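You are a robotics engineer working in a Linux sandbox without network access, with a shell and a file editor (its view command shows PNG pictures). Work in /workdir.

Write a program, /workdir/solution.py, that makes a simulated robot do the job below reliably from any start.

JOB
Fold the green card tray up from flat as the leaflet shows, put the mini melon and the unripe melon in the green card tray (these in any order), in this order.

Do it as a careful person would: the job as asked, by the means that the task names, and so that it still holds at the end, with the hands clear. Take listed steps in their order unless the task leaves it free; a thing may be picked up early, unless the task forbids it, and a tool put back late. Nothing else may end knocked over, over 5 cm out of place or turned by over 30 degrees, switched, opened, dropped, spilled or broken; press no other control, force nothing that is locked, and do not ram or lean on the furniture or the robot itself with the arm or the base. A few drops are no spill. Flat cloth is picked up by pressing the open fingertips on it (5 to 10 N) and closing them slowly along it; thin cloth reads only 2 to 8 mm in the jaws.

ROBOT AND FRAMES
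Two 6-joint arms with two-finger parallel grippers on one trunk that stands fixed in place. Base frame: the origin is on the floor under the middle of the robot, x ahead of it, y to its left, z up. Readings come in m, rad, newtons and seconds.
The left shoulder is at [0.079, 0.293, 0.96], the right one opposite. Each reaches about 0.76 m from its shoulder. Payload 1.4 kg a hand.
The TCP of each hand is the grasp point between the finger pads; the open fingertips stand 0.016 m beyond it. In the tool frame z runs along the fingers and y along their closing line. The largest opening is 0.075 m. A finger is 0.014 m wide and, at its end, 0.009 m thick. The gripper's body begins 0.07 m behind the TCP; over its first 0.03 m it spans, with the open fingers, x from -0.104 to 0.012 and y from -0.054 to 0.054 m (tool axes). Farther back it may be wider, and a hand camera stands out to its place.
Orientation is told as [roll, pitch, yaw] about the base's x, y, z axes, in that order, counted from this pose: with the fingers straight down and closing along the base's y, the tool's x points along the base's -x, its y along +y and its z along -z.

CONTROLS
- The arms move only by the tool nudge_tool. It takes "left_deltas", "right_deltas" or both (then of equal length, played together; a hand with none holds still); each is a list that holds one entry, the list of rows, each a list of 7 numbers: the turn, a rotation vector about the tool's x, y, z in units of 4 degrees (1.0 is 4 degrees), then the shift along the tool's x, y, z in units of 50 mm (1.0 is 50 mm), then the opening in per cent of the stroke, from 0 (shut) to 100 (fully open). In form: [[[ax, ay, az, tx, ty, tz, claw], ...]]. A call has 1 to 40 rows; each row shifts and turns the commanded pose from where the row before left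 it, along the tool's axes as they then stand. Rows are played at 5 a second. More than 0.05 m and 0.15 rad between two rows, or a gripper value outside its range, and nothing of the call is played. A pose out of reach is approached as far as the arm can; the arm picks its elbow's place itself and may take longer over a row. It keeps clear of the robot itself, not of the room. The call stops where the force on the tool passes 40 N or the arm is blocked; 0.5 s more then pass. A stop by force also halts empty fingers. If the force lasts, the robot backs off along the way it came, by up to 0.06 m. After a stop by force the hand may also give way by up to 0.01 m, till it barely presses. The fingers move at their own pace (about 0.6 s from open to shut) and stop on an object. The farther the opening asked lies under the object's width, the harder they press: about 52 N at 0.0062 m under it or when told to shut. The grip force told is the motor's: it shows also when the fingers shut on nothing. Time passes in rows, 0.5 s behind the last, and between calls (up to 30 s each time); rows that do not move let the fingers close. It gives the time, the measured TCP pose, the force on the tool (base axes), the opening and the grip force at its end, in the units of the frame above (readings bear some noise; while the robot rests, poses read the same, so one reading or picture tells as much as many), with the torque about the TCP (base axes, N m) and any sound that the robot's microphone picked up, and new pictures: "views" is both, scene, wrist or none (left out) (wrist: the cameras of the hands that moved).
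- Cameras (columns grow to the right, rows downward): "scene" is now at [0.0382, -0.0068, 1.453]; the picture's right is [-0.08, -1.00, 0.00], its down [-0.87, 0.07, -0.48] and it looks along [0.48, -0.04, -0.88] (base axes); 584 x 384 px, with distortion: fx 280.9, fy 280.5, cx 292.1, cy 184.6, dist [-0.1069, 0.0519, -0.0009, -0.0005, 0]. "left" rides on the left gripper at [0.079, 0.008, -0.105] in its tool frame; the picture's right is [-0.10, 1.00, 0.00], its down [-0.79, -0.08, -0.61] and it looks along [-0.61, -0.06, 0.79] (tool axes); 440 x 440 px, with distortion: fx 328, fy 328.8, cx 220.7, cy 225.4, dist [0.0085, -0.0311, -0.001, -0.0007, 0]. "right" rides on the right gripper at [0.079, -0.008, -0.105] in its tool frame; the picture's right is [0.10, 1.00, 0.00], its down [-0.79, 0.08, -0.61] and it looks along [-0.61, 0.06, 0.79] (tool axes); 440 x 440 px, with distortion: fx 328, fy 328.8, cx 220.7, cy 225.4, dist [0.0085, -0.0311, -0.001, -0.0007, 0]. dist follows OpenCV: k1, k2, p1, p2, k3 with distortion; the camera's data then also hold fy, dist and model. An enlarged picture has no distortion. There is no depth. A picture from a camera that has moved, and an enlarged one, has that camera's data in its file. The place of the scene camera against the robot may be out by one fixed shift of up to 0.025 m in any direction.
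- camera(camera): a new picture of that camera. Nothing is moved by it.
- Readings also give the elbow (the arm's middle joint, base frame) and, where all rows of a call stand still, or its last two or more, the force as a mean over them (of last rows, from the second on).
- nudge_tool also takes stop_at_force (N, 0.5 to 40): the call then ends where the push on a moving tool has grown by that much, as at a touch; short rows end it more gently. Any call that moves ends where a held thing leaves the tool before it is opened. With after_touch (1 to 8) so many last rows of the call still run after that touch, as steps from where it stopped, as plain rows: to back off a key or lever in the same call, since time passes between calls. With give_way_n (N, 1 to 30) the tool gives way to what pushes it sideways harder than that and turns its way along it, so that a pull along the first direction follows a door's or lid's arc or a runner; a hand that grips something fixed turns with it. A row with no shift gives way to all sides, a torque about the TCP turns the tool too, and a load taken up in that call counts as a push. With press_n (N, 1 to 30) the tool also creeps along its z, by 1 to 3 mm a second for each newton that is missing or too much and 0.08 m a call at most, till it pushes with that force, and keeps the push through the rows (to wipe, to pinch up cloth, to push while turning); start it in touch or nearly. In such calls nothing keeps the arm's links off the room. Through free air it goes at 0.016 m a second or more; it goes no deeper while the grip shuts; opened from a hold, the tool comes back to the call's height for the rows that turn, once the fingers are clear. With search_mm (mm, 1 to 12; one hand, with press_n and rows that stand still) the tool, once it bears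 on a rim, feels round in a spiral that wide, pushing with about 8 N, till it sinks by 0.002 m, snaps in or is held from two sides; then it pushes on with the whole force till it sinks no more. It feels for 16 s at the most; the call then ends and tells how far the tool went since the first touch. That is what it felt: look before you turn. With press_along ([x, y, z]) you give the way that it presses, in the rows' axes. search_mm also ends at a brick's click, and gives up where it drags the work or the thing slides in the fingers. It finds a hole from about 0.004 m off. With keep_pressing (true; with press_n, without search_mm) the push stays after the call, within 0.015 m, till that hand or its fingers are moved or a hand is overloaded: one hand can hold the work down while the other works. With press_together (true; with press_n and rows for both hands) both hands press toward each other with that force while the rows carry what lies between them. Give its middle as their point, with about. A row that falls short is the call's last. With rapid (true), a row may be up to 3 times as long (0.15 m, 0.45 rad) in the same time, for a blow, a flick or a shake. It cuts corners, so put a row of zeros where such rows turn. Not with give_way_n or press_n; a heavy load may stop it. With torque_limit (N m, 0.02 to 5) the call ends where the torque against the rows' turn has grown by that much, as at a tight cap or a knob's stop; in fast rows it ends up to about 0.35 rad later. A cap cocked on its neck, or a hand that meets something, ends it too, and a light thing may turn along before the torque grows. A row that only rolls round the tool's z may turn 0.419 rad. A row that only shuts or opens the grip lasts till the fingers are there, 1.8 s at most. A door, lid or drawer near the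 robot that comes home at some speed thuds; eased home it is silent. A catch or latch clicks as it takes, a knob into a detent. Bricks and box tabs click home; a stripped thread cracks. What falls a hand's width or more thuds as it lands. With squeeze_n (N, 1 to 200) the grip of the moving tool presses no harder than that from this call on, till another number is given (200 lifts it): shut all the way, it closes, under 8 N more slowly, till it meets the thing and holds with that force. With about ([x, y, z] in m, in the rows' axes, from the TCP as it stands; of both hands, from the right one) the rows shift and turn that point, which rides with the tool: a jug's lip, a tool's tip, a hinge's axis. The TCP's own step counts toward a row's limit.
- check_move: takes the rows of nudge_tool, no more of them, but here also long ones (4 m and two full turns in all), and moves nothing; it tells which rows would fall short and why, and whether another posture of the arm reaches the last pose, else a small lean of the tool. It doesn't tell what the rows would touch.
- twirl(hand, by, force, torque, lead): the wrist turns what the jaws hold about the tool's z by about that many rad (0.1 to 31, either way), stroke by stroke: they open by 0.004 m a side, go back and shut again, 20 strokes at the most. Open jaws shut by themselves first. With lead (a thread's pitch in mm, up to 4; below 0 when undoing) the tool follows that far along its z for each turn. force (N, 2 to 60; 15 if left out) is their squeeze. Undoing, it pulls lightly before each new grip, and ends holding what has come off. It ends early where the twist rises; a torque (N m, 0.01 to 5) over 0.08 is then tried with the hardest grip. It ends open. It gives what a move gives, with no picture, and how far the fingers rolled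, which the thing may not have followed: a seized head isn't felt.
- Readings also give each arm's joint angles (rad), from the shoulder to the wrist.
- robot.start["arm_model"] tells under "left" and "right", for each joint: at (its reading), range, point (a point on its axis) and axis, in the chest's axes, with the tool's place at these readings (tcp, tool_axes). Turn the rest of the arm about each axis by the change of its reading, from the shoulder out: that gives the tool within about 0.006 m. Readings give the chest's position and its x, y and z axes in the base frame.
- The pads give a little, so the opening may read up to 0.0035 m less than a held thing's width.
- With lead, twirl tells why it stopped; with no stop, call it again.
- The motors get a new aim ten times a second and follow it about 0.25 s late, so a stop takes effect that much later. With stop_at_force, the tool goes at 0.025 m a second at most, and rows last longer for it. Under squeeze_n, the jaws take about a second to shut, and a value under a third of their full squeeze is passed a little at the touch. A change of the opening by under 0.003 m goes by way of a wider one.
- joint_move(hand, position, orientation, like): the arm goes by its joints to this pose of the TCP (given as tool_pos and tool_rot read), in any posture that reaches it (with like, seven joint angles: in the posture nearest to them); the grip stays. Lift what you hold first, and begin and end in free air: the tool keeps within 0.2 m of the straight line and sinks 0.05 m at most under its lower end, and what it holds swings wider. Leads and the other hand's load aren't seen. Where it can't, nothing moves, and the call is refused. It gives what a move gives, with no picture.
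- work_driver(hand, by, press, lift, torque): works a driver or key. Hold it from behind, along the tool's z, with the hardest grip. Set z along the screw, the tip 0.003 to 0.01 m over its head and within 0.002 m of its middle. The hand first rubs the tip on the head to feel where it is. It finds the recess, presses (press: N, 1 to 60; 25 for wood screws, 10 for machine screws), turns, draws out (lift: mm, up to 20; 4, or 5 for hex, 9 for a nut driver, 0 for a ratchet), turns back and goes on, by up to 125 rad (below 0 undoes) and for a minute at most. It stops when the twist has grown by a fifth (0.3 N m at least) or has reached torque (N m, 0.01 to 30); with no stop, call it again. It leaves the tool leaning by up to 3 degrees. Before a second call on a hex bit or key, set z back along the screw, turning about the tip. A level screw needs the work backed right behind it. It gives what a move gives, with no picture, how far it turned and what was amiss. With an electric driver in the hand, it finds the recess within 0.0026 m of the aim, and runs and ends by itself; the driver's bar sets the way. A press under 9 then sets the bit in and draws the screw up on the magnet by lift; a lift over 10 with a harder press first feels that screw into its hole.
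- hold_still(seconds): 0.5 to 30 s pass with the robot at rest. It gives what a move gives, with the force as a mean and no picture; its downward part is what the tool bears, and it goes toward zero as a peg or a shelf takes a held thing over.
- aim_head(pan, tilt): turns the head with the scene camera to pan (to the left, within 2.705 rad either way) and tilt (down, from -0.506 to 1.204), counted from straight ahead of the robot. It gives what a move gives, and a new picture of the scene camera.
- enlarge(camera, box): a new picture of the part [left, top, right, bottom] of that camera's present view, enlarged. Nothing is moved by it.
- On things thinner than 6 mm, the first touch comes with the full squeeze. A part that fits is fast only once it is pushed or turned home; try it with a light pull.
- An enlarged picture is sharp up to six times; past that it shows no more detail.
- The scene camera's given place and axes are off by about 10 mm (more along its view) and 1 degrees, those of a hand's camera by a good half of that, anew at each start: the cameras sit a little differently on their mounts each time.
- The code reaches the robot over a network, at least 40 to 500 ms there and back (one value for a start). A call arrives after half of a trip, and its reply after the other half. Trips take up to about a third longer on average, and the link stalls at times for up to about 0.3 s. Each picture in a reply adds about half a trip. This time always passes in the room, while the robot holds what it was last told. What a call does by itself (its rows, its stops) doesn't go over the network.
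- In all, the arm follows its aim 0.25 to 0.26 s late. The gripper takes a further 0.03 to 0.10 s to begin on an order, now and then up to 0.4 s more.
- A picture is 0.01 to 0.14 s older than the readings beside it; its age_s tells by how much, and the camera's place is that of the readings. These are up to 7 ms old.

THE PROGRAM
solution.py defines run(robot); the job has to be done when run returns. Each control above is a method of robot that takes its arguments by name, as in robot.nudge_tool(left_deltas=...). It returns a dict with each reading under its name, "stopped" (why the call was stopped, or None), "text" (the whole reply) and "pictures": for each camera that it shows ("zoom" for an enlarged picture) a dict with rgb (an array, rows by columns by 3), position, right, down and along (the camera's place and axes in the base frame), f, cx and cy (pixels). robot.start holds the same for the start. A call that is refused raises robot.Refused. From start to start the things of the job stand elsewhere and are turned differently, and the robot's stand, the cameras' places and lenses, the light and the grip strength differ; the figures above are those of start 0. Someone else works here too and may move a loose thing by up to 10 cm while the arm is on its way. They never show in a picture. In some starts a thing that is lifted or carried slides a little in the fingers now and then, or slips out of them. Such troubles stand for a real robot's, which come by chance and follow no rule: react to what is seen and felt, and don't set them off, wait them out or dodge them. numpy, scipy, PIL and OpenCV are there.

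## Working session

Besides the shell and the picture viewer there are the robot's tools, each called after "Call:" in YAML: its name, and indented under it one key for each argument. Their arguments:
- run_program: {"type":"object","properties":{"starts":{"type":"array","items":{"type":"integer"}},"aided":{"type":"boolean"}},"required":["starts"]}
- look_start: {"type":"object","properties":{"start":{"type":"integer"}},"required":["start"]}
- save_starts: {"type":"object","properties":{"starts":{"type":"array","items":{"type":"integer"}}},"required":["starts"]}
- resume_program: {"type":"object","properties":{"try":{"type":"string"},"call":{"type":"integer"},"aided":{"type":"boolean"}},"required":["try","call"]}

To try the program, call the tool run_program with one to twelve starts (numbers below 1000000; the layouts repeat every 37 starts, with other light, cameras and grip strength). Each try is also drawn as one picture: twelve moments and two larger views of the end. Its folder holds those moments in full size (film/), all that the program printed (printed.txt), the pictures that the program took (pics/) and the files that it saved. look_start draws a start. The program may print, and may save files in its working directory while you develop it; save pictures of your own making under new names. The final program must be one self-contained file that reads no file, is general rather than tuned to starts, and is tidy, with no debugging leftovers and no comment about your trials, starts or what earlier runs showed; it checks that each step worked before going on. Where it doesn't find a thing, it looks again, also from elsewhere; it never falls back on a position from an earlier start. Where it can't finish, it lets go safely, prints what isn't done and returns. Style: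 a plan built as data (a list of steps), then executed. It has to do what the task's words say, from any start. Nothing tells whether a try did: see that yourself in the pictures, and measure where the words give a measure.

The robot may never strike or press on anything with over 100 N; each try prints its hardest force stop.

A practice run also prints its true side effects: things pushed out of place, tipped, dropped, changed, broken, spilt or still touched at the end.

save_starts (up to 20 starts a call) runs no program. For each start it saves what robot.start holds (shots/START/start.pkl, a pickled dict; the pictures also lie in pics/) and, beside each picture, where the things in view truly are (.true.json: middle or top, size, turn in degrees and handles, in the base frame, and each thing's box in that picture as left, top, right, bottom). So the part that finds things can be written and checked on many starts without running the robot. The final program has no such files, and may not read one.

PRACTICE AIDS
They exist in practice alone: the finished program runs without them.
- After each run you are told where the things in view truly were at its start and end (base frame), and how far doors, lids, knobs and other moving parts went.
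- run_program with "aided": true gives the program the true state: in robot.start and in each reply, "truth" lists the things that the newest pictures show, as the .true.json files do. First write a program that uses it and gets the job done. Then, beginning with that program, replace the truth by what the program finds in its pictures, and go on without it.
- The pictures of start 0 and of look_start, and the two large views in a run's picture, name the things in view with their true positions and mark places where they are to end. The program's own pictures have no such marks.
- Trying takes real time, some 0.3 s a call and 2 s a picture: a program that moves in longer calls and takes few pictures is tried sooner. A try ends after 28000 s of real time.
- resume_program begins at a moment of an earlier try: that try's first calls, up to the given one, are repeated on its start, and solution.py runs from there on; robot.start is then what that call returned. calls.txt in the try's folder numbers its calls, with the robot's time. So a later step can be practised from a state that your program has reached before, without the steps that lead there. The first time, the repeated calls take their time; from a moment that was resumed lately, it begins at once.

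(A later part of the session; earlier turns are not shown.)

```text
truly, parts that move: green card tray back wall turns from 90 (shut) to 0 (open) degrees: 0 at the start, 0 to 147.2 on the way, 86.2 at the end; green card tray left outer wall turns from 90 (shut) to 0 (open) degrees: 0 at the start, 0 to 90.4 on the way, 89.6 at the end; green card tray left back ear turns from 90 (shut) to 0 (open) degrees: 0 at the start, -28.5 to 156.9 on the way, 89.6 at the end; green card tray front wall turns from 90 (shut) to 0 (open) degrees: 0 at the start, 0 to 150.3 on the way, 90.6 at the end; green card tray left wall top turns from 90 (shut) to 0 (open) degrees: 0 at the start, -0.1 to 98.8 on the way, 88.4 at the end; green card tray left front ear turns from 90 (shut) to 0 (open) degrees: 0 at the start, -41.9 to 164.7 on the way, 89.6 at the end; green card tray left inner wall turns from 90 (shut) to 0 (open) degrees: 0 at the start, -1.6 to 109.7 on the way, 90.9 at the end; green card tray right outer wall turns from 90 (shut) to 0 (open) degrees: 0 at the start, 0 to 90.5 on the way, 89.6 at the end

start 80: the program ran to its end; ended at 461 s after 228 calls; force stops 0; side effects: none; picture: runs/054_start80/film.png
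truly, at the start (base frame, m): green card tray middle [0.481, 0.207, 0.741], turned -82.0 degrees; mini melon middle [0.519, -0.167, 0.772], turned -165.0 degrees; green card tray inside top [0.485, 0.208, 0.743], turned -82.0 degrees; unripe melon middle [0.544, -0.263, 0.772], turned 15.0 degrees; green card tray right front ear middle [0.403, 0.044, 0.741], turned to 0.0 degrees (shut 90.0, open 0.0); green card tray right inner wall middle [0.511, -0.015, 0.741], turned to 0.0 degrees (shut 90.0, open 0.0); green card tray left front ear middle [0.363, 0.343, 0.741], turned to 0.0 degrees (shut 90.0, open 0.0); green card tray right wall top middle [0.507, 0.019, 0.741], turned to 0.0 degrees (shut 90.0, open 0.0); melon rest middle [0.532, -0.215, 0.744], turned -165.0 degrees; green card tray left inner wall middle [0.451, 0.429, 0.741], turned to 0.0 degrees (shut 90.0, open 0.0); green card tray right outer wall middle [0.502, 0.054, 0.741], turned to 0.0 degrees (shut 90.0, open 0.0); green card tray left wall top middle [0.456, 0.395, 0.741], turned to 0.0 degrees (shut 90.0, open 0.0); green card tray left outer wall middle [0.46, 0.361, 0.741], turned to 0.0 degrees (shut 90.0, open 0.0); green card tray front wall middle [0.382, 0.194, 0.741], turned to 0.0 degrees (shut 90.0, open 0.0); green card tray right back ear middle [0.6, 0.071, 0.741], turned to 0.0 degrees (shut 90.0, open 0.0); green card tray left back ear middle [0.559, 0.37, 0.741], turned to 0.0 degrees (shut 90.0, open 0.0)
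truly, at the end (base frame, m): green card tray middle [0.414, 0.141, 0.741], turned -85.0 degrees; mini melon middle [0.519, -0.167, 0.772], turned -165.0 degrees; green card tray inside top [0.418, 0.142, 0.743], turned -85.0 degrees; unripe melon middle [0.544, -0.263, 0.772], turned 15.0 degrees; green card tray left inner wall middle [0.396, 0.365, 0.742], turned to -0.0 degrees (shut 90.0, open 0.0); green card tray left wall top middle [0.398, 0.331, 0.742], turned to -0.0 degrees (shut 90.0, open 0.0); green card tray left front ear middle [0.303, 0.284, 0.742], turned to -0.0 degrees (shut 90.0, open 0.0); green card tray left outer wall middle [0.401, 0.296, 0.742], turned to 0.0 degrees (shut 90.0, open 0.0); melon rest middle [0.532, -0.215, 0.744], turned -165.0 degrees; green card tray left back ear middle [0.5, 0.3, 0.749], turned to 0.0 degrees (shut 90.0, open 0.0); green card tray right inner wall middle [0.432, -0.082, 0.742], turned to -0.0 degrees (shut 90.0, open 0.0); green card tray right wall top middle [0.429, -0.048, 0.742], turned to -0.0 degrees (shut 90.0, open 0.0); green card tray right front ear middle [0.327, -0.017, 0.742], turned to 0.0 degrees (shut 90.0, open 0.0); green card tray front wall middle [0.313, 0.133, 0.742], turned to 0.0 degrees (shut 90.0, open 0.0); green card tray right outer wall middle [0.426, -0.013, 0.742], turned to 0.0 degrees (shut 90.0, open 0.0)
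truly, parts that move: green card tray right front ear turns from 90 (shut) to 0 (open) degrees: 0 at the start, 0 to 0 on the way, 0 at the end; green card tray right inner wall turns from 90 (shut) to 0 (open) degrees: 0 at the start, 0 to 0 on the way, -0 at the end; green card tray left front ear turns from 90 (shut) to 0 (open) degrees: 0 at the start, 0 to 0 on the way, -0 at the end; green card tray right wall top turns from 90 (shut) to 0 (open) degrees: 0 at the start, 0 to 0 on the way, -0 at the end; green card tray left inner wall turns from 90 (shut) to 0 (open) degrees: 0 at the start, 0 to 0 on the way, -0 at the end; green card tray right outer wall turns from 90 (shut) to 0 (open) degrees: 0 at the start, 0 to 0.7 on the way, 0 at the end; green card tray left wall top turns from 90 (shut) to 0 (open) degrees: 0 at the start, 0 to 0 on the way, -0 at the end; green card tray left outer wall turns from 90 (shut) to 0 (open) degrees: 0 at the start, 0 to 0.2 on the way, 0 at the end

start 88: the program ran to its end; ended at 1501 s after 693 calls; force stops 1, the hardest at 40 N; side effects: none; picture: runs/054_start88/film.png
truly, at the start (base frame, m): green card tray middle [0.303, 0.242, 0.741], turned -56.0 degrees; mini melon middle [0.719, -0.007, 0.772], turned -29.0 degrees; green card tray inside top [0.306, 0.244, 0.743], turned -56.0 degrees; unripe melon middle [0.769, 0.079, 0.772], turned 151.0 degrees; green card tray back wall middle [0.386, 0.299, 0.741], turned to 0.0 degrees (shut 90.0, open 0.0); leaflet middle [0.539, 0.374, 0.873], turned -47.0 degrees; green card tray left back ear middle [0.3, 0.423, 0.741], turned to 0.0 degrees (shut 90.0, open 0.0); green card tray front wall middle [0.22, 0.185, 0.741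], turned to 0.0 degrees (shut 90.0, open 0.0); green card tray left outer wall middle [0.216, 0.37, 0.741], turned to 0.0 degrees (shut 90.0, open 0.0); green card tray right back ear middle [0.47, 0.173, 0.741], turned to 0.0 degrees (shut 90.0, open 0.0); green card tray right outer wall middle [0.391, 0.114, 0.741], turned to 0.0 degrees (shut 90.0, open 0.0); green card tray left wall top middle [0.196, 0.399, 0.741], turned to 0.0 degrees (shut 90.0, open 0.0); green card tray right wall top middle [0.41, 0.085, 0.741], turned to 0.0 degrees (shut 90.0, open 0.0); green card tray right front ear middle [0.306, 0.061, 0.741], turned to 0.0 degrees (shut 90.0, open 0.0); green card tray left inner wall middle [0.177, 0.427, 0.741], turned to 0.0 degrees (shut 90.0, open 0.0); green card tray right inner wall middle [0.43, 0.057, 0.741], turned to 0.0 degrees (shut 90.0, open 0.0)
truly, at the end (base frame, m): green card tray middle [0.368, 0.114, 0.741], turned -85.0 degrees; unripe melon middle [0.752, 0.018, 0.772], turned 153.0 degrees; green card tray left wall top middle [0.358, 0.234, 0.805], turned to 89.3 degrees (shut 90.0, open 0.0); green card tray left outer wall middle [0.357, 0.237, 0.773], turned to 89.5 degrees (shut 90.0, open 0.0); green card tray left front ear middle [0.318, 0.23, 0.773], turned to 89.6 degrees (shut 90.0, open 0.0); leaflet middle [0.581, 0.374, 0.873], turned -44.0 degrees; green card tray right wall top middle [0.378, -0.006, 0.805], turned to 80.2 degrees (shut 90.0, open 0.0); green card tray right outer wall middle [0.378, -0.009, 0.773], turned to 89.6 degrees (shut 90.0, open 0.0); green card tray right inner wall middle [0.378, -0.002, 0.775], turned to 99.1 degrees (shut 90.0, open 0.0); green card tray front wall middle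 [0.297, 0.108, 0.773], turned to 86.9 degrees (shut 90.0, open 0.0); green card tray back wall middle [0.439, 0.12, 0.773], turned to 86.0 degrees (shut 90.0, open 0.0)
truly, parts that move: green card tray back wall turns from 90 (shut) to 0 (open) degrees: 0 at the start, 0 to 136.2 on the way, 86 at the end; green card tray left back ear turns from 90 (shut) to 0 (open) degrees: 0 at the start, -3.3 to 161.3 on the way, 89.6 at the end; green card tray front wall turns from 90 (shut) to 0 (open) degrees: 0 at the start, 0 to 150.8 on the way, 86.9 at the end; green card tray left outer wall turns from 90 (shut) to 0 (open) degrees: 0 at the start, -2 to 90.5 on the way, 89.5 at the end; green card tray right back ear turns from 90 (shut) to 0 (open) degrees: 0 at the start, -3.3 to 156.3 on the way, 89.6 at the end; green card tray right outer wall turns from 90 (shut) to 0 (open) degrees: 0 at the start, 0 to 90.9 on the way, 89.6 at the end; green card tray left wall top turns from 90 (shut) to 0 (open) degrees: 0 at the start, -1.6 to 98.8 on the way, 89.3 at the end; green card tray right wall top turns from 90 (shut) to 0 (open) degrees: 0 at the start, -0.3 to 98.2 on the way, 80.2 at the end

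start 39: the program ran to its end; ended at 1311 s after 662 calls; force stops 0; side effects: none; picture: runs/054_start39/film.png
truly, at the start (base frame, m): green card tray middle [0.429, 0.118, 0.741], turned 124.0 degrees; mini melon middle [0.675, -0.208, 0.772], turned 81.0 degrees; green card tray inside top [0.425, 0.115, 0.743], turned 124.0 degrees; unripe melon middle [0.578, -0.191, 0.772], turned -99.0 degrees; green card tray right outer wall middle [0.342, 0.246, 0.741], turned to 0.0 degrees (shut 90.0, open 0.0); green card tray right back ear middle [0.262, 0.187, 0.741], turned to 0.0 degrees (shut 90.0, open 0.0); green card tray back wall middle [0.345, 0.061, 0.741], turned to 0.0 degrees (shut 90.0, open 0.0); green card tray right wall top middle [0.322, 0.275, 0.741], turned to 0.0 degrees (shut 90.0, open 0.0); green card tray right front ear middle [0.426, 0.298, 0.741], turned to 0.0 degrees (shut 90.0, open 0.0); green card tray right inner wall middle [0.303, 0.303, 0.741], turned to 0.0 degrees (shut 90.0, open 0.0); green card tray front wall middle [0.512, 0.174, 0.741], turned to 0.0 degrees (shut 90.0, open 0.0); green card tray left outer wall middle [0.516, -0.011, 0.741], turned to 0.0 degrees (shut 90.0, open 0.0); green card tray left back ear middle [0.431, -0.063, 0.741], turned to 0.0 degrees (shut 90.0, open 0.0); green card tray left front ear middle [0.596, 0.048, 0.741], turned to 0.0 degrees (shut 90.0, open 0.0); leaflet middle [0.556, 0.432, 0.873], turned -39.0 degrees; green card tray left wall top middle [0.535, -0.04, 0.741], turned to 0.0 degrees (shut 90.0, open 0.0)
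truly, at the end (base frame, m): green card tray middle [0.437, 0.06, 0.741], turned 99.0 degrees; mini melon middle [0.455, 0.093, 0.77], turned -59.0 degrees; green card tray inside top [0.433, 0.06, 0.743], turned 99.0 degrees; unripe melon middle [0.437, 0.004, 0.77], turned -122.0 degrees; leaflet middle [0.556, 0.432, 0.873], turned -39.0 degrees; green card tray right wall top middle [0.419, 0.179, 0.805], turned to 89.1 degrees (shut 90.0, open 0.0); green card tray left wall top middle [0.455, -0.059, 0.805], turned to 89.2 degrees (shut 90.0, open 0.0); green card tray right outer wall middle [0.418, 0.182, 0.773], turned to 89.6 degrees (shut 90.0, open 0.0); green card tray right inner wall middle [0.419, 0.175, 0.774], turned to 90.3 degrees (shut 90.0, open 0.0); green card tray left outer wall middle [0.455, -0.062, 0.773], turned to 89.6 degrees (shut 90.0, open 0.0); green card tray left inner wall middle [0.454, -0.055, 0.774], turned to 90.1 degrees (shut 90.0, open 0.0); green card tray left front ear middle [0.494, -0.053, 0.774], turned to 89.6 degrees (shut 90.0, open 0.0)
truly, parts that move: green card tray right outer wall turns from 90 (shut) to 0 (open) degrees: 0 at the start, -0.5 to 90.4 on the way, 89.6 at the end; green card tray right back ear turns from 90 (shut) to 0 (open) degrees: 0 at the start, -45.3 to 149.8 on the way, 89.6 at the end; green card tray back wall turns from 90 (shut) to 0 (open) degrees: 0 at the start, 0 to 151.1 on the way, 91.1 at the end; green card tray right wall top turns from 90 (shut) to 0 (open) degrees: 0 at the start, -1.5 to 98.2 on the way, 89.1 at the end; green card tray right front ear turns from 90 (shut) to 0 (open) degrees: 0 at the start, -62.3 to 148.2 on the way, 89.6 at the end; green card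 tray right inner wall turns from 90 (shut) to 0 (open) degrees: 0 at the start, -1 to 109.9 on the way, 90.3 at the end; green card tray front wall turns from 90 (shut) to 0 (open) degrees: 0 at the start, 0 to 156.1 on the way, 86.1 at the end; green card tray left outer wall turns from 90 (shut) to 0 (open) degrees: 0 at the start, 0 to 90.5 on the way, 89.6 at the end

start 46: the program ran to its end; ended at 1105 s after 568 calls; force stops 0; side effects: none; picture: runs/054_start46/film.png
truly, at the start (base frame, m): green card tray middle [0.438, 0.131, 0.741], turned -44.0 degrees; mini melon middle [0.666, -0.244, 0.772], turned 2.0 degrees; green card tray inside top [0.441, 0.134, 0.743], turned -44.0 degrees; unripe melon middle [0.664, -0.145, 0.772], turned -178.0 degrees; green card tray left back ear middle [0.398, 0.307, 0.741], turned to 0.0 degrees (shut 90.0, open 0.0); green card tray left inner wall middle [0.277, 0.287, 0.741], turned to 0.0 degrees (shut 90.0, open 0.0); green card tray left wall top middle [0.301, 0.263, 0.741], turned to 0.0 degrees (shut 90.0, open 0.0); green card tray left outer wall middle [0.326, 0.239, 0.741], turned to 0.0 degrees (shut 90.0, open 0.0); leaflet middle [0.666, 0.372, 0.873], turned -52.0 degrees; green card tray left front ear middle [0.26, 0.165, 0.741], turned to 0.0 degrees (shut 90.0, open 0.0); green card tray back wall middle [0.508, 0.204, 0.741], turned to 0.0 degrees (shut 90.0, open 0.0)
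truly, at the end (base frame, m): green card tray middle [0.411, 0.119, 0.741], turned -95.0 degrees; mini melon middle [0.416, 0.167, 0.77], turned 83.0 degrees; green card tray inside top [0.414, 0.119, 0.743], turned -95.0 degrees; unripe melon middle [0.402, 0.047, 0.77], turned -117.0 degrees; green card tray left wall top middle [0.421, 0.239, 0.805], turned to 88.5 degrees (shut 90.0, open 0.0); green card tray left outer wall middle [0.421, 0.242, 0.773], turned to 89.6 degrees (shut 90.0, open 0.0); green card tray left inner wall middle [0.42, 0.235, 0.774], turned to 90.8 degrees (shut 90.0, open 0.0); green card tray left back ear middle [0.458, 0.236, 0.772], turned to 89.6 degrees (shut 90.0, open 0.0); green card tray right wall top middle [0.4, 0.0, 0.805], turned to 85.0 degrees (shut 90.0, open 0.0); green card tray front wall middle [0.342, 0.125, 0.773], turned to 90.9 degrees (shut 90.0, open 0.0); green card tray right outer wall middle [0.4, -0.004, 0.773], turned to 89.6 degrees (shut 90.0, open 0.0); green card tray right inner wall middle [0.401, 0.003, 0.774], turned to 94.3 degrees (shut 90.0, open 0.0); leaflet middle [0.666, 0.372, 0.873], turned -52.0 degrees
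truly, parts that move: green card tray left back ear turns from 90 (shut) to 0 (open) degrees: 0 at the start, -49.5 to 158.1 on the way, 89.6 at the end; green card tray left inner wall turns from 90 (shut) to 0 (open) degrees: 0 at the start, -0.4 to 111.2 on the way, 90.8 at the end; green card tray left wall top turns from 90 (shut) to 0 (open) degrees: 0 at the start, -0.7 to 99.1 on the way, 88.5 at the end; green card tray left outer wall turns from 90 (shut) to 0 (open) degrees: 0 at the start, -1.4 to 90.4 on the way, 89.6 at the end; green card tray left front ear turns from 90 (shut) to 0 (open) degrees: 0 at the start, -72.8 to 154.5 on the way, 89.6 at the end; green card tray back wall turns from 90 (shut) to 0 (open) degrees: 0 at the start, 0 to 152.3 on the way, 90.4 at the end; green card tray right front ear turns from 90 (shut) to 0 (open) degrees: 0 at the start, -72.8 to 160.8 on the way, 90 at the end; green card tray front wall turns from 90 (shut) to 0 (open) degrees: 0 at the start, 0 to 159.4 on the way, 90.9 at the end

start 47: the program ran to its end; ended at 520 s after 201 calls; force stops 0; side effects: none; picture: runs/054_start47/film.png
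truly, at the start (base frame, m): green card tray middle [0.463, 0.218, 0.741], turned -101.0 degrees; mini melon middle [0.446, -0.289, 0.772], turned -38.0 degrees; green card tray inside top [0.467, 0.217, 0.743], turned -101.0 degrees; unripe melon middle [0.509, -0.213, 0.772], turned 142.0 degrees; green card tray right inner wall middle [0.421, -0.002, 0.741], turned to 0.0 degrees (shut 90.0, open 0.0); green card tray right wall top middle [0.427, 0.032, 0.741], turned to 0.0 degrees (shut 90.0, open 0.0); green card tray right front ear middle [0.337, 0.088, 0.741], turned to 0.0 degrees (shut 90.0, open 0.0); green card tray left front ear middle [0.394, 0.385, 0.741], turned to 0.0 degrees (shut 90.0, open 0.0); green card tray right outer wall middle [0.434, 0.066, 0.741], turned to 0.0 degrees (shut 90.0, open 0.0); green card tray left inner wall middle [0.505, 0.438, 0.741], turned to 0.0 degrees (shut 90.0, open 0.0); melon rest middle [0.477, -0.251, 0.744], turned -38.0 degrees; green card tray left wall top middle [0.499, 0.405, 0.741], turned to 0.0 degrees (shut 90.0, open 0.0); green card tray right back ear middle [0.532, 0.051, 0.741], turned to 0.0 degrees (shut 90.0, open 0.0); green card tray left outer wall middle [0.492, 0.37, 0.741], turned to 0.0 degrees (shut 90.0, open 0.0); green card tray front wall middle [0.364, 0.237, 0.741], turned to 0.0 degrees (shut 90.0, open 0.0); green card tray left back ear middle [0.589, 0.348, 0.741], turned to 0.0 degrees (shut 90.0, open 0.0)
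truly, at the end (base frame, m): green card tray middle [0.394, 0.096, 0.741], turned -102.0 degrees; mini melon middle [0.446, -0.289, 0.772], turned -38.0 degrees; green card tray inside top [0.397, 0.096, 0.743], turned -102.0 degrees; unripe melon middle [0.509, -0.213, 0.772], turned 142.0 degrees; melon rest middle [0.477, -0.251, 0.744], turned -38.0 degrees; green card tray left front ear middle [0.329, 0.265, 0.742], turned to -0.0 degrees (shut 90.0, open 0.0); green card tray right inner wall middle [0.346, -0.123, 0.742], turned to -0.0 degrees (shut 90.0, open 0.0); green card tray left inner wall middle [0.441, 0.315, 0.742], turned to -0.0 degrees (shut 90.0, open 0.0); green card tray left wall top middle [0.434, 0.282, 0.742], turned to -0.1 degrees (shut 90.0, open 0.0); green card tray right wall top middle [0.353, -0.089, 0.742], turned to -0.0 degrees (shut 90.0, open 0.0); green card tray left outer wall middle [0.427, 0.248, 0.742], turned to 0.1 degrees (shut 90.0, open 0.0); green card tray right outer wall middle [0.36, -0.055, 0.742], turned to 0.0 degrees (shut 90.0, open 0.0); green card tray right back ear middle [0.457, -0.072, 0.749], turned to -0.0 degrees (shut 90.0, open 0.0); green card tray right front ear middle [0.264, -0.03, 0.742], turned to -0.0 degrees (shut 90.0, open 0.0); green card tray left back ear middle [0.522, 0.223, 0.749], turned to -0.1 degrees (shut 90.0, open 0.0)
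truly, parts that move: green card tray right inner wall turns from 90 (shut) to 0 (open) degrees: 0 at the start, 0 to 0 on the way, -0 at the end; green card tray right wall top turns from 90 (shut) to 0 (open) degrees: 0 at the start, 0 to 0 on the way, -0 at the end; green card tray right front ear turns from 90 (shut) to 0 (open) degrees: 0 at the start, 0 to 0 on the way, -0 at the end; green card tray left front ear turns from 90 (shut) to 0 (open) degrees: 0 at the start, 0 to 0 on the way, -0 at the end; green card tray right outer wall turns from 90 (shut) to 0 (open) degrees: 0 at the start, 0 to 0.2 on the way, 0 at the end; green card tray left inner wall turns from 90 (shut) to 0 (open) degrees: 0 at the start, 0 to 0 on the way, -0 at the end; green card tray left wall top turns from 90 (shut) to 0 (open) degrees: 0 at the start, -0.1 to 0 on the way, -0.1 at the end; green card tray right back ear turns from 90 (shut) to 0 (open) degrees: 0 at the start, 0 to 0 on the way, -0 at the end

start 59: the program ran to its end; ended at 1329 s after 562 calls; force stops 0; side effects: none; picture: runs/054_start59/film.png
truly, at the start (base frame, m): green card tray middle [0.344, 0.055, 0.741], turned -61.0 degrees; mini melon middle [0.706, -0.117, 0.772], turned 166.0 degrees; green card tray inside top [0.348, 0.057, 0.743], turned -61.0 degrees; unripe melon middle [0.681, -0.213, 0.772], turned -14.0 degrees; green card tray left outer wall middle [0.27, 0.191, 0.741], turned to 0.0 degrees (shut 90.0, open 0.0); green card tray left wall top middle [0.253, 0.222, 0.741], turned to 0.0 degrees (shut 90.0, open 0.0); green card tray left back ear middle [0.359, 0.236, 0.741], turned to 0.0 degrees (shut 90.0, open 0.0); green card tray left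 front ear middle [0.185, 0.14, 0.741], turned to 0.0 degrees (shut 90.0, open 0.0); green card tray back wall middle [0.433, 0.104, 0.741], turned to 0.0 degrees (shut 90.0, open 0.0); green card tray left inner wall middle [0.236, 0.252, 0.741], turned to 0.0 degrees (shut 90.0, open 0.0); green card tray front wall middle [0.256, 0.007, 0.741], turned to 0.0 degrees (shut 90.0, open 0.0); leaflet middle [0.503, 0.378, 0.873], turned -55.0 degrees; green card tray right outer wall middle [0.419, -0.08, 0.741], turned to 0.0 degrees (shut 90.0, open 0.0); green card tray right back ear middle [0.504, -0.029, 0.741], turned to 0.0 degrees (shut 90.0, open 0.0); green card tray right front ear middle [0.33, -0.125, 0.741], turned to 0.0 degrees (shut 90.0, open 0.0); green card tray right wall top middle [0.436, -0.111, 0.741], turned to 0.0 degrees (shut 90.0, open 0.0)
truly, at the end (base frame, m): green card tray middle [0.38, -0.033, 0.741], turned -70.0 degrees; mini melon middle [0.402, -0.085, 0.77], turned -104.0 degrees; green card tray inside top [0.383, -0.032, 0.743], turned -70.0 degrees; unripe melon middle [0.362, 0.007, 0.77], turned 46.0 degrees; leaflet middle [0.503, 0.378, 0.873], turned -55.0 degrees; green card tray right wall top middle [0.421, -0.146, 0.805], turned to 88.7 degrees (shut 90.0, open 0.0); green card tray right outer wall middle [0.423, -0.149, 0.773], turned to 89.6 degrees (shut 90.0, open 0.0); green card tray right inner wall middle [0.42, -0.142, 0.774], turned to 90.6 degrees (shut 90.0, open 0.0); green card tray front wall middle [0.315, -0.057, 0.773], turned to 89.4 degrees (shut 90.0, open 0.0); green card tray back wall middle [0.444, -0.009, 0.773], turned to 90.9 degrees (shut 90.0, open 0.0); green card tray left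 wall top middle [0.338, 0.08, 0.805], turned to 88.7 degrees (shut 90.0, open 0.0)
truly, parts that move: green card tray left outer wall turns from 90 (shut) to 0 (open) degrees: 0 at the start, -0.3 to 90.4 on the way, 89.6 at the end; green card tray left wall top turns from 90 (shut) to 0 (open) degrees: 0 at the start, -0.5 to 97.8 on the way, 88.7 at the end; green card tray left back ear turns from 90 (shut) to 0 (open) degrees: 0 at the start, -55.3 to 159.4 on the way, 89.6 at the end; green card tray left front ear turns from 90 (shut) to 0 (open) degrees: 0 at the start, -40.9 to 148.1 on the way, 89.6 at the end; green card tray back wall turns from 90 (shut) to 0 (open) degrees: 0 at the start, 0 to 154 on the way, 90.9 at the end; green card tray left inner wall turns from 90 (shut) to 0 (open) degrees: 0 at the start, -0.2 to 110.2 on the way, 90.6 at the end; green card tray front wall turns from 90 (shut) to 0 (open) degrees: 0 at the start, 0 to 150 on the way, 89.4 at the end; green card tray right outer wall turns from 90 (shut) to 0 (open) degrees: 0 at the start, 0 to 90.6 on the way, 89.6 at the end

start 64: the program ran to its end; ended at 1288 s after 712 calls; force stops 0; side effects: none; picture: runs/054_start64/film.png
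truly, at the start (base frame, m): green card tray middle [0.359, 0.165, 0.741], turned -20.0 degrees; mini melon middle [0.666, -0.032, 0.772], turned -144.0 degrees; green card tray inside top [0.36, 0.168, 0.743], turned -20.0 degrees; unripe melon middle [0.723, -0.113, 0.772], turned 36.0 degrees; green card tray back wall middle [0.393, 0.259, 0.741], turned to 0.0 degrees (shut 90.0, open 0.0); green card tray front wall middle [0.325, 0.07, 0.741], turned to 0.0 degrees (shut 90.0, open 0.0); green card tray left outer wall middle [0.213, 0.217, 0.741], turned to 0.0 degrees (shut 90.0, open 0.0); green card tray left back ear middle [0.25, 0.309, 0.741], turned to 0.0 degrees (shut 90.0, open 0.0); green card tray left wall top middle [0.18, 0.229, 0.741], turned to 0.0 degrees (shut 90.0, open 0.0); green card tray right outer wall middle [0.505, 0.112, 0.741], turned to 0.0 degrees (shut 90.0, open 0.0); green card tray left front ear middle [0.183, 0.122, 0.741], turned to 0.0 degrees (shut 90.0, open 0.0); green card tray right back ear middle [0.535, 0.207, 0.741], turned to 0.0 degrees (shut 90.0, open 0.0); green card tray left inner wall middle [0.148, 0.241, 0.741], turned to 0.0 degrees (shut 90.0, open 0.0); green card tray right front ear middle [0.467, 0.02, 0.741], turned to 0.0 degrees (shut 90.0, open 0.0); green card tray right wall top middle [0.537, 0.1, 0.741], turned to 0.0 degrees (shut 90.0, open 0.0); green card tray right inner wall middle [0.57, 0.089, 0.741], turned to 0.0 degrees (shut 90.0, open 0.0)
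truly, at the end (base frame, m): green card tray middle [0.288, 0.158, 0.741], turned -92.0 degrees; mini melon middle [0.287, 0.09, 0.77], turned -90.0 degrees; green card tray inside top [0.292, 0.158, 0.743], turned -92.0 degrees; unripe melon middle [0.31, 0.197, 0.77], turned 135.0 degrees; green card tray left wall top middle [0.292, 0.279, 0.804], turned to 90.7 degrees (shut 90.0, open 0.0); green card tray left outer wall middle [0.292, 0.282, 0.773], turned to 89.6 degrees (shut 90.0, open 0.0); green card tray left inner wall middle [0.292, 0.275, 0.773], turned to 88.7 degrees (shut 90.0, open 0.0); leaflet middle [0.618, 0.372, 0.873], turned -41.0 degrees; green card tray back wall middle [0.357, 0.156, 0.773], turned to 91.2 degrees (shut 90.0, open 0.0); green card tray front wall middle [0.218, 0.16, 0.773], turned to 86.8 degrees (shut 90.0, open 0.0); green card tray right wall top middle [0.285, 0.038, 0.805], turned to 80.7 degrees (shut 90.0, open 0.0); green card tray right outer wall middle [0.285, 0.035, 0.773], turned to 89.6 degrees (shut 90.0, open 0.0); green card tray right back ear middle [0.322, 0.037, 0.771], turned to 89.6 degrees (shut 90.0, open 0.0)
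truly, parts that move: green card tray back wall turns from 90 (shut) to 0 (open) degrees: 0 at the start, 0 to 146.8 on the way, 91.2 at the end; green card tray front wall turns from 90 (shut) to 0 (open) degrees: 0 at the start, 0 to 146.7 on the way, 86.8 at the end; green card tray left outer wall turns from 90 (shut) to 0 (open) degrees: 0 at the start, -0.3 to 90.5 on the way, 89.6 at the end; green card tray left back ear turns from 90 (shut) to 0 (open) degrees: 0 at the start, -27.9 to 164.2 on the way, 89.6 at the end; green card tray left wall top turns from 90 (shut) to 0 (open) degrees: 0 at the start, -0.8 to 99.1 on the way, 90.7 at the end; green card tray right outer wall turns from 90 (shut) to 0 (open) degrees: 0 at the start, 0 to 90.5 on the way, 89.6 at the end; green card tray left front ear turns from 90 (shut) to 0 (open) degrees: 0 at the start, -27.9 to 154.4 on the way, 89.6 at the end; green card tray right back ear turns from 90 (shut) to 0 (open) degrees: 0 at the start, -27.9 to 154.9 on the way, 89.6 at the end

start 69: the program ran to its end; ended at 1012 s after 507 calls; force stops 4, the hardest at 48 N; side effects: none; picture: runs/054_start69/film.png
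truly, at the start (base frame, m): green card tray middle [0.462, 0.202, 0.741], turned -105.0 degrees; mini melon middle [0.459, -0.3, 0.772], turned -28.0 degrees; green card tray inside top [0.466, 0.201, 0.743], turned -105.0 degrees; unripe melon middle [0.507, -0.214, 0.772], turned 152.0 degrees; green card tray right inner wall middle [0.402, -0.014, 0.741], turned to 0.0 degrees (shut 90.0, open 0.0); green card tray right wall top middle [0.411, 0.019, 0.741], turned to 0.0 degrees (shut 90.0, open 0.0); green card tray right front ear middle [0.326, 0.083, 0.741], turned to 0.0 degrees (shut 90.0, open 0.0); green card tray right outer wall middle [0.42, 0.053, 0.741], turned to 0.0 degrees (shut 90.0, open 0.0); melon rest middle [0.483, -0.257, 0.744], turned -28.0 degrees; green card tray left front ear middle [0.406, 0.374, 0.741], turned to 0.0 degrees (shut 90.0, open 0.0); green card tray right back ear middle [0.517, 0.03, 0.741], turned to 0.0 degrees (shut 90.0, open 0.0); green card tray front wall middle [0.365, 0.229, 0.741], turned to 0.0 degrees (shut 90.0, open 0.0); green card tray left wall top middle [0.512, 0.385, 0.741], turned to 0.0 degrees (shut 90.0, open 0.0); green card tray left inner wall middle [0.521, 0.418, 0.741], turned to 0.0 degrees (shut 90.0, open 0.0); green card tray left outer wall middle [0.503, 0.352, 0.741], turned to 0.0 degrees (shut 90.0, open 0.0); green card tray back wall middle [0.559, 0.175, 0.741], turned to 0.0 degrees (shut 90.0, open 0.0)
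truly, at the end (base frame, m): green card tray middle [0.383, 0.07, 0.741], turned -110.0 degrees; mini melon middle [0.459, -0.3, 0.772], turned -28.0 degrees; green card tray inside top [0.387, 0.069, 0.743], turned -110.0 degrees; unripe melon middle [0.507, -0.214, 0.772], turned 152.0 degrees; green card tray right wall top middle [0.327, -0.082, 0.795], turned to 33.7 degrees (shut 90.0, open 0.0); green card tray right inner wall middle [0.337, -0.055, 0.81], turned to 72.4 degrees (shut 90.0, open 0.0); melon rest middle [0.483, -0.257, 0.744], turned -28.0 degrees; green card tray left front ear middle [0.387, 0.197, 0.774], turned to 88.3 degrees (shut 90.0, open 0.0); green card tray right outer wall middle [0.334, -0.064, 0.767], turned to 52.2 degrees (shut 90.0, open 0.0); green card tray right back ear middle [0.382, -0.054, 0.775], turned to 95.4 degrees (shut 90.0, open 0.0); green card tray left inner wall middle [0.46, 0.281, 0.742], turned to 0.1 degrees (shut 90.0, open 0.0); green card tray left wall top middle [0.448, 0.248, 0.742], turned to 0.2 degrees (shut 90.0, open 0.0); green card tray right front ear middle [0.304, -0.03, 0.774], turned to 87.3 degrees (shut 90.0, open 0.0); green card tray left outer wall middle [0.436, 0.216, 0.742], turned to 0.0 degrees (shut 90.0, open 0.0); green card tray left back ear middle [0.464, 0.17, 0.775], turned to 85.8 degrees (shut 90.0, open 0.0); green card tray front wall middle [0.316, 0.094, 0.773], turned to 86.1 degrees (shut 90.0, open 0.0)
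truly, parts that move: green card tray right inner wall turns from 90 (shut) to 0 (open) degrees: 0 at the start, -1.3 to 122.4 on the way, 72.4 at the end; green card tray right wall top turns from 90 (shut) to 0 (open) degrees: 0 at the start, -1.7 to 59.8 on the way, 33.7 at the end; green card tray right front ear turns from 90 (shut) to 0 (open) degrees: 0 at the start, -28.5 to 157.6 on the way, 87.3 at the end; green card tray right outer wall turns from 90 (shut) to 0 (open) degrees: 0 at the start, 0 to 91 on the way, 52.2 at the end; green card tray left front ear turns from 90 (shut) to 0 (open) degrees: 0 at the start, -28.5 to 155.1 on the way, 88.3 at the end; green card tray right back ear turns from 90 (shut) to 0 (open) degrees: 0 at the start, -7.8 to 160.5 on the way, 95.4 at the end; green card tray front wall turns from 90 (shut) to 0 (open) degrees: 0 at the start, 0 to 147.2 on the way, 86.1 at the end; green card tray left wall top turns from 90 (shut) to 0 (open) degrees: 0 at the start, -0.1 to 0.3 on the way, 0.2 at the end

start 72: the program ran to its end; ended at 1464 s after 684 calls; force stops 4, the hardest at 44 N; side effects: none; picture: runs/054_start72/film.png
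truly, at the start (base frame, m): green card tray middle [0.451, -0.001, 0.741], turned -31.0 degrees; mini melon middle [0.647, -0.239, 0.772], turned -100.0 degrees; green card tray inside top [0.453, 0.003, 0.743], turned -31.0 degrees; unripe melon middle [0.744, -0.258, 0.772], turned 80.0 degrees; green card tray left outer wall middle [0.318, 0.079, 0.741], turned to 0.0 degrees (shut 90.0, open 0.0); green card tray left wall top middle [0.288, 0.096, 0.741], turned to 0.0 degrees (shut 90.0, open 0.0); green card tray left inner wall middle [0.258, 0.114, 0.741], turned to 0.0 degrees (shut 90.0, open 0.0); green card tray left back ear middle [0.372, 0.162, 0.741], turned to 0.0 degrees (shut 90.0, open 0.0); green card tray left front ear middle [0.271, -0.009, 0.741], turned to 0.0 degrees (shut 90.0, open 0.0); green card tray back wall middle [0.502, 0.086, 0.741], turned to 0.0 degrees (shut 90.0, open 0.0); green card tray front wall middle [0.4, -0.087, 0.741], turned to 0.0 degrees (shut 90.0, open 0.0); green card tray right front ear middle [0.53, -0.163, 0.741], turned to 0.0 degrees (shut 90.0, open 0.0); leaflet middle [0.644, 0.204, 0.873], turned -44.0 degrees; green card tray right outer wall middle [0.584, -0.08, 0.741], turned to 0.0 degrees (shut 90.0, open 0.0); green card tray right back ear middle [0.632, 0.008, 0.741], turned to 0.0 degrees (shut 90.0, open 0.0); green card tray right wall top middle [0.614, -0.097, 0.741], turned to 0.0 degrees (shut 90.0, open 0.0)
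truly, at the end (base frame, m): green card tray middle [0.361, 0.008, 0.741], turned -75.0 degrees; mini melon middle [0.382, -0.043, 0.77], turned -63.0 degrees; green card tray inside top [0.365, 0.009, 0.743], turned -75.0 degrees; unripe melon middle [0.709, -0.249, 0.772], turned 78.0 degrees; green card tray right wall top middle [0.391, -0.108, 0.805], turned to 84.9 degrees (shut 90.0, open 0.0); green card tray right outer wall middle [0.392, -0.112, 0.773], turned to 89.6 degrees (shut 90.0, open 0.0); green card tray right inner wall middle [0.39, -0.105, 0.774], turned to 94.4 degrees (shut 90.0, open 0.0); green card tray left wall top middle [0.331, 0.124, 0.805], turned to 89.0 degrees (shut 90.0, open 0.0); green card tray front wall middle [0.294, -0.009, 0.773], turned to 90.1 degrees (shut 90.0, open 0.0); green card tray left outer wall middle [0.33, 0.128, 0.773], turned to 89.6 degrees (shut 90.0, open 0.0); green card tray left back ear middle [0.368, 0.134, 0.772], turned to 89.6 degrees (shut 90.0, open 0.0); green card tray left inner wall middle [0.332, 0.121, 0.774], turned to 90.4 degrees (shut 90.0, open 0.0); green card tray left front ear middle [0.294, 0.115, 0.772], turned to 89.6 degrees (shut 90.0, open 0.0); green card tray back wall middle [0.428, 0.025, 0.773], turned to 89.9 degrees (shut 90.0, open 0.0)
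truly, parts that move: green card tray left outer wall turns from 90 (shut) to 0 (open) degrees: 0 at the start, -0.2 to 90.4 on the way, 89.6 at the end; green card tray left wall top turns from 90 (shut) to 0 (open) degrees: 0 at the start, -1.4 to 99.5 on the way, 89 at the end; green card tray left inner wall turns from 90 (shut) to 0 (open) degrees: 0 at the start, -0.9 to 109.7 on the way, 90.4 at the end; green card tray left back ear turns from 90 (shut) to 0 (open) degrees: 0 at the start, -46.7 to 155 on the way, 89.6 at the end; green card tray left front ear turns from 90 (shut) to 0 (open) degrees: 0 at the start, -45.1 to 147.5 on the way, 89.6 at the end; green card tray back wall turns from 90 (shut) to 0 (open) degrees: 0 at the start, 0 to 151.5 on the way, 89.9 at the end; green card tray front wall turns from 90 (shut) to 0 (open) degrees: 0 at the start, 0 to 151.1 on the way, 90.1 at the end; green card tray right front ear turns from 90 (shut) to 0 (open) degrees: 0 at the start, -41.3 to 162.7 on the way, 89.6 at the end
```

```bash
cd /workdir; cp -r src old/src_054; python3 tr.py 054 75,80,47 | cut -c1-420
```

```text
--- 75
survey (.437,.162,-92) W1,-2 [+1 E0,-1] share .92 10mm scene [1 -8 -1 13 -15 -28] mounts {'l': [-5.0, -4.0, -6.0], 'r': [-3.0, 1.0, -2.0]}; melons m [.644 -.132 .779] off [-4 -5 7] -1 u [.56 -.189 .783] off [-8 -4 11] -2; leaflet [.63 .173] 1 False
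#23 32s lift far W; hold [47 -27] l at [25 128 -1] z(.13,.10) x-1; at edge -4 dz -2 True l [27 141 -2] F[-1 5 8] w.1; lifted l [27 116 39] F[2 10 -3] w.1 (.430,.161,-91) W0,37 ; SEE l (.437,.162,-92) W4,13 [-1 E0,-1] [+1 E0,-2] W-+4
#47 drag to (.467,.132,-92) W; aim l W-+4; SEE l (.457,.139,-92) W4,13 [-1 E0,-1] s.94W off 7mm W-+4
#64 drag to (.397,.169,-92) W; SEE l (.431,.152,-92) W3,12 [-1 E0,-1] [+1 E0,0] s.93W off 8mm
#77 drag to (.461,.122,-92) W; SEE l (.455,.133,-91) W2,12 [-1 E0,-2] [+1 E0,1] s.93W off 10mm
#90 265s lift near W; hold [-42 26] r at [21 -140 3] z(-.25,-.10) x-1; SHORT call 107 .9s for 4 rows; !! right hand did not get down to its place; SEE l (.454,.135,-91) W1,10 [-1 E0,-2] [+1 E-1,0 O0 I-3(t0)] W+-4
#118 drag to (.394,.135,-91) W; SEE l (.413,.128,-91) W1,11 [-1 E-1,-1 O0 I-3(t0)] [+1 E-1,0 O0 I-3(t0)] s.91W off 8mm
#131 drag to (.473,.158,-91) W; SEE l (.463,.151,-91) W1,10 [-1 E-1,-2 O1 I-3(t0)] [+1 E-1,0 O0 I-3(t0)] s.94W off 8mm
#144 drag to (.463,.121,-91) W; SEE l (.460,.125,-92) W2,11 [-1 E-1,-1 O1 I-3(t0)] [+1 E-1,1 O0 I-3(t0)] s.92W off 8mm
#157 413s lift near W; hold [2 26] r at [76 -140 1] z(-.13,-.10) x-1; at edge 5 dz 2 True r [79 -144 7] F[4 -9 -0] w.2; lifted r [68 -89 52] F[4 -4 0] w.2 (.458,.121,-89) W0,14 ; SEE r (.461,.122,-90) W6,13 [-1 E0,-2 O3 I-2(t-0)] [+1 E-1,1 O0 I-3(t-0)] W-+6
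#181 449s lift near W; !! right hand did not get where it was sent; SEE l (.464,.120,-89) W3,11 [-1 E0,-1 O2 I-3(t-0)] [+1 E-2,0 O1 I-3(t-0)]
#194 476s lift near W; hold [-43 26] r at [22 -140 1] z(-.25,-.10) x-1; SHORT call 210 .9s for 5 rows; !! right hand did not get down to its place; SEE l (.463,.120,-90) W3,10 [-1 E-1,-2 O1 I-3(t-0)] [+1 E-2,-1 O1 I-4(t-0)]
#220 520s lift near W; hold [-43 26] r at [22 -140 1] z(-.25,-.10) x-1; SHORT call 234 .9s for 5 rows; !! right hand did not get down to its place; SEE l (.463,.119,-90) W2,10 [-1 E-1,-2 O1 I-3(t-0)] [+1 E-2,-1 O1 I-4(t-0)]
#244 562s lift near W; hold [-44 25] r at [22 -140 1] z(-.25,-.10) x-1; SHORT call 260 .9s for 5 rows; !! right hand did not get down to its place; SEE l (.463,.117,-90) W2,10 [-1 E-1,-3 O0 I-3(t-0)] [+1 E-2,-1 O1 I-4(t-0)] ; Stopped: could not lift near W Not done: raise Ws; turn ears in; close right end; close left end; bring tray within reach; put melons in tray.
--- 80
survey (.480,.211,-81) W1,-2 [-1 E2,0] share .93 6mm scene [-19 3 1 -14 -22 4] mounts {'l': [-1.0, -2.0, 11.0], 'r': [-6.0, -3.0, 5.0]}; melons m [.527 -.159 .771] off [8 8 -1] 3 u [.556 -.251 .771] off [12 12 -1] -3; leaflet [.719 .38 ] 5 False
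#23 drag to (.420,.181,-81) W; SEE l (.433,.181,-85) W1,-3 [-1 E2,0] [+1 E0,-2] s.93W off 6mm
#36 106s lift far W; hold [48 -27] l at [29 133 -3] z(.25,.10) x-2; at edge -0 dz 2 True l [30 142 2] F[-2 9 7] w.0; lifted l [31 121 41] F[-1 13 -2] w.0 (.433,.179,-86) W0,38 ; SEE l (.433,.181,-84) W4,11 [-1 E3,1] [+1 E1,-3]
#59 drag to (.403,.211,-84) W; aim l W-+4 E++-4; SEE l (.417,.202,-84) W4,11 [-1 E3,1] [+1 E1,-3] s.92W off 5mm W-+4
#76 drag to (.417,.142,-84) W; aim l W-+4 E++-4; SEE l (.414,.147,-84) W4,11 [-1 E3,1] [+1 E1,-4] s.94W off 5mm W-+4 E++-4
#89 211s lift near W; aim l W-+4 E++-4; aim r W-+5 W+-4 E++-4; hold [1 24] r at [37 -136 1] z(-.25,-.10) x-1; SHORT call 103 .8s for 6 rows; !! right hand did not get down to its place; SEE l (.414,.146,-84) W5,11 [-1 E3,1] [+1 E2,-4] W-+5 E++-4
#113 255s lift near W; aim l W-+4 E++-5; aim r W-+5 E++-5; hold [-1 24] r at [38 -136 -0] z(-.25,-.10) x-1; SHORT call 126 .8s for 6 rows; !! right hand did not get down to its place; SEE l (.414,.146,-84) W5,11 [-1 E4,1] [+1 E2,-5 O0 I-3(t0)] W-+5 E--+4 E++-5
#136 295s lift near W; aim l W-+5 E++-5; aim r W-+5 E--+4 E++-5; hold [-0 25] r at [38 -136 -0] z(-.25,-.10) x-1; SHORT call 149 .8s for 6 rows; !! right hand did not get down to its place; SEE l (.414,.145,-84) W5,11 [-1 E4,1 O2 I-1(t0)] [+1 E2,-5 O0 I-3(t0)] W-+5 E--+4 E++-5
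#159 336s lift near W; aim l W-+4 E++-5; aim r W-+5 E--+4 E++-6; hold [-0 25] r at [38 -136 -0] z(-.25,-.10) x-1; SHORT call 172 .8s for 6 rows; !! right hand did not get down to its place; SEE l (.414,.145,-84) W5,12 [-1 E4,1 O2 I-2(t0)] [+1 E2,-5 O0 I-4(t0)] W-+5 E--+4 E++-5
#182 380s lift near W; aim l W-+5 E--+4 E++-5; aim r W-+5 E--+4 E++-6; hold [-1 25] r at [38 -136 -0] z(-.25,-.10) x-1; SHORT call 195 .8s for 6 rows; !! right hand did not get down to its place; SEE l (.414,.145,-84) W5,12 [-1 E4,1 O2 I-2(t-0)] [+1 E2,-5 O1 I-4(t0)] W-+5 E--+4 E++-5
#205 421s lift near W; aim l W-+5 E--+4 E++-5; !! right hand did not get where it was sent; SEE l (.414,.144,-84) W5,13 [-1 E5,1 O3 I-3(t-0)] [+1 E2,-5 O1 I-4(t-0)] W-+5 E--+5 E++-5; Stopped: could not lift near W Not done: raise Ws; turn ears in; close right end; close left end; bring tray within reach; put melons in tray.
--- 47
survey (.458,.219,-101) W1,-4 [-1 E2,0] [+1 E-1,-2] share .92 6mm W+-4 scene [-1 8 -3 -16 -13 21] mounts {'l': [-8.0, 1.0, 4.0], 'r': [2.0, 2.0, 1.0]}; melons m [.442 -.287 .771] off [-4 2 -1] 1 u [.506 -.211 .772] off [-3 2 -0] -1; leaflet [.794 .282] 8 False
#23 drag to (.398,.129,-101) ; aim l W+-4; SEE l (.415,.148,-101) W1,-4 [-1 E2,0] [+1 E-1,-2] s.87W off 5mm W+-4
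#36 104s lift far W; aim r W+-5; aim l W+-4; hold [87 -26] l at [77 135 -2] z(.13,.10) x-1; at edge 2 dz -1 True l [79 142 -2] F[-2 2 6] w.0; lifted l [79 128 39] F[-1 13 -1] w.0 (.423,.149,-101) W0,39 ; SEE l (.420,.150,-101) W2,13 [+1 E-1,-2]
#62 drag to (.390,.090,-101) ; SEE l (.392,.094,-101) W2,13 [-1 E1,2] [+1 E-1,-2] s.89W off 5mm
#79 190s lift near W; hold [44 -3] l at [-1 -128 -2] z(.25,-.10) x1; at edge 4 dz -8 False l [-2 -133 -4] F[-1 -6 -4] w.1; lifted l [3 -72 45] F[-0 -1 1] w.1 (.398,.093,-102) W1,14 ; SEE l (.393,.094,-102) W22,13 [-1 E2,1 O2 I0(t-0)] [+1 E-1,-2 O2 I-2(t0)] W-+21
#105 235s fold near W; aim l W-+20; hold [42 -2] l at [-36 -126 3] z(.19,.23) x-2; pushed l [-40 -29 56] F[0 -2 1] w.0 (.397,.094,-102) W1,14 ; pushed -1 l [-42 -32 11] F[-0 -1 2] w.0 (.397,.094,-102) W1,14 ; SEE l (.391,.094,-102) W26,13 [-1 E-1,0 O3 I0(t-0)] [+1 E-3,-2 O2 I-2(t0)] W-+25
#123 292s fold near W; aim l s.87W off 5mm W-+10 W+-4; MOVED tray is not as it was l [-31 -134 162] F[-2 2 0] w74.9
#128 324s fold near W; aim l W-+9 W+-4; hold [43 -2] l at [-34 -128 -2] z(.19,.23) x-3; pushed l [-37 -27 57] F[0 -2 -0] w.0 (.396,.095,-102) W2,14 ; pushed -1 l [-41 -30 10] F[1 -2 0] w.0 (.395,.095,-102) W2,14 ; SEE l (.391,.096,-102) W22,10 [-1 E-2,0 O2 I-2(t-0)] [+1 E-8,-2 O3 I-2(t-0)] W-+21 W+-4 E+--8
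#151 385s fold near W; aim l W-+21 W+-4 E+--8; hold [44 -2] l at [-35 -125 3] z(.19,.23) x-2; pushed l [-39 -26 57] F[0 -3 2] w.0 (.395,.096,-102) W2,14 ; pushed -1 l [-42 -31 10] F[-0 -2 1] w.0 (.395,.096,-102) W2,14 ; SEE l (.390,.097,-102) W23,10 [-1 E-3,-1 O2 I-2(t-0)] [+1 E-7,-2 O3 I-2(t-0)] W-+21 W+-4 E+--7
#169 442s fold near W; aim l s.74W off 5mm W-+9 E+--7; hold [43 -2] l at [-34 -128 -2] z(.19,.23) x-3; pushed l [-37 -28 57] F[0 -4 1] w.0 (.394,.096,-102) W2,14 ; pushed -1 l [-41 -31 10] F[1 -1 2] w.0 (.394,.096,-102) W2,14 ; SEE l (.388,.097,-102) W29,16 [-1 E-2,-1 O3 I-2(t-0)] [+1 E-4,-1 O3 I-2(t-0)] W-+27 E+--4; Stopped: could not fold near W Not done: raise Ws; turn ears in; close right end; close left end; bri
```

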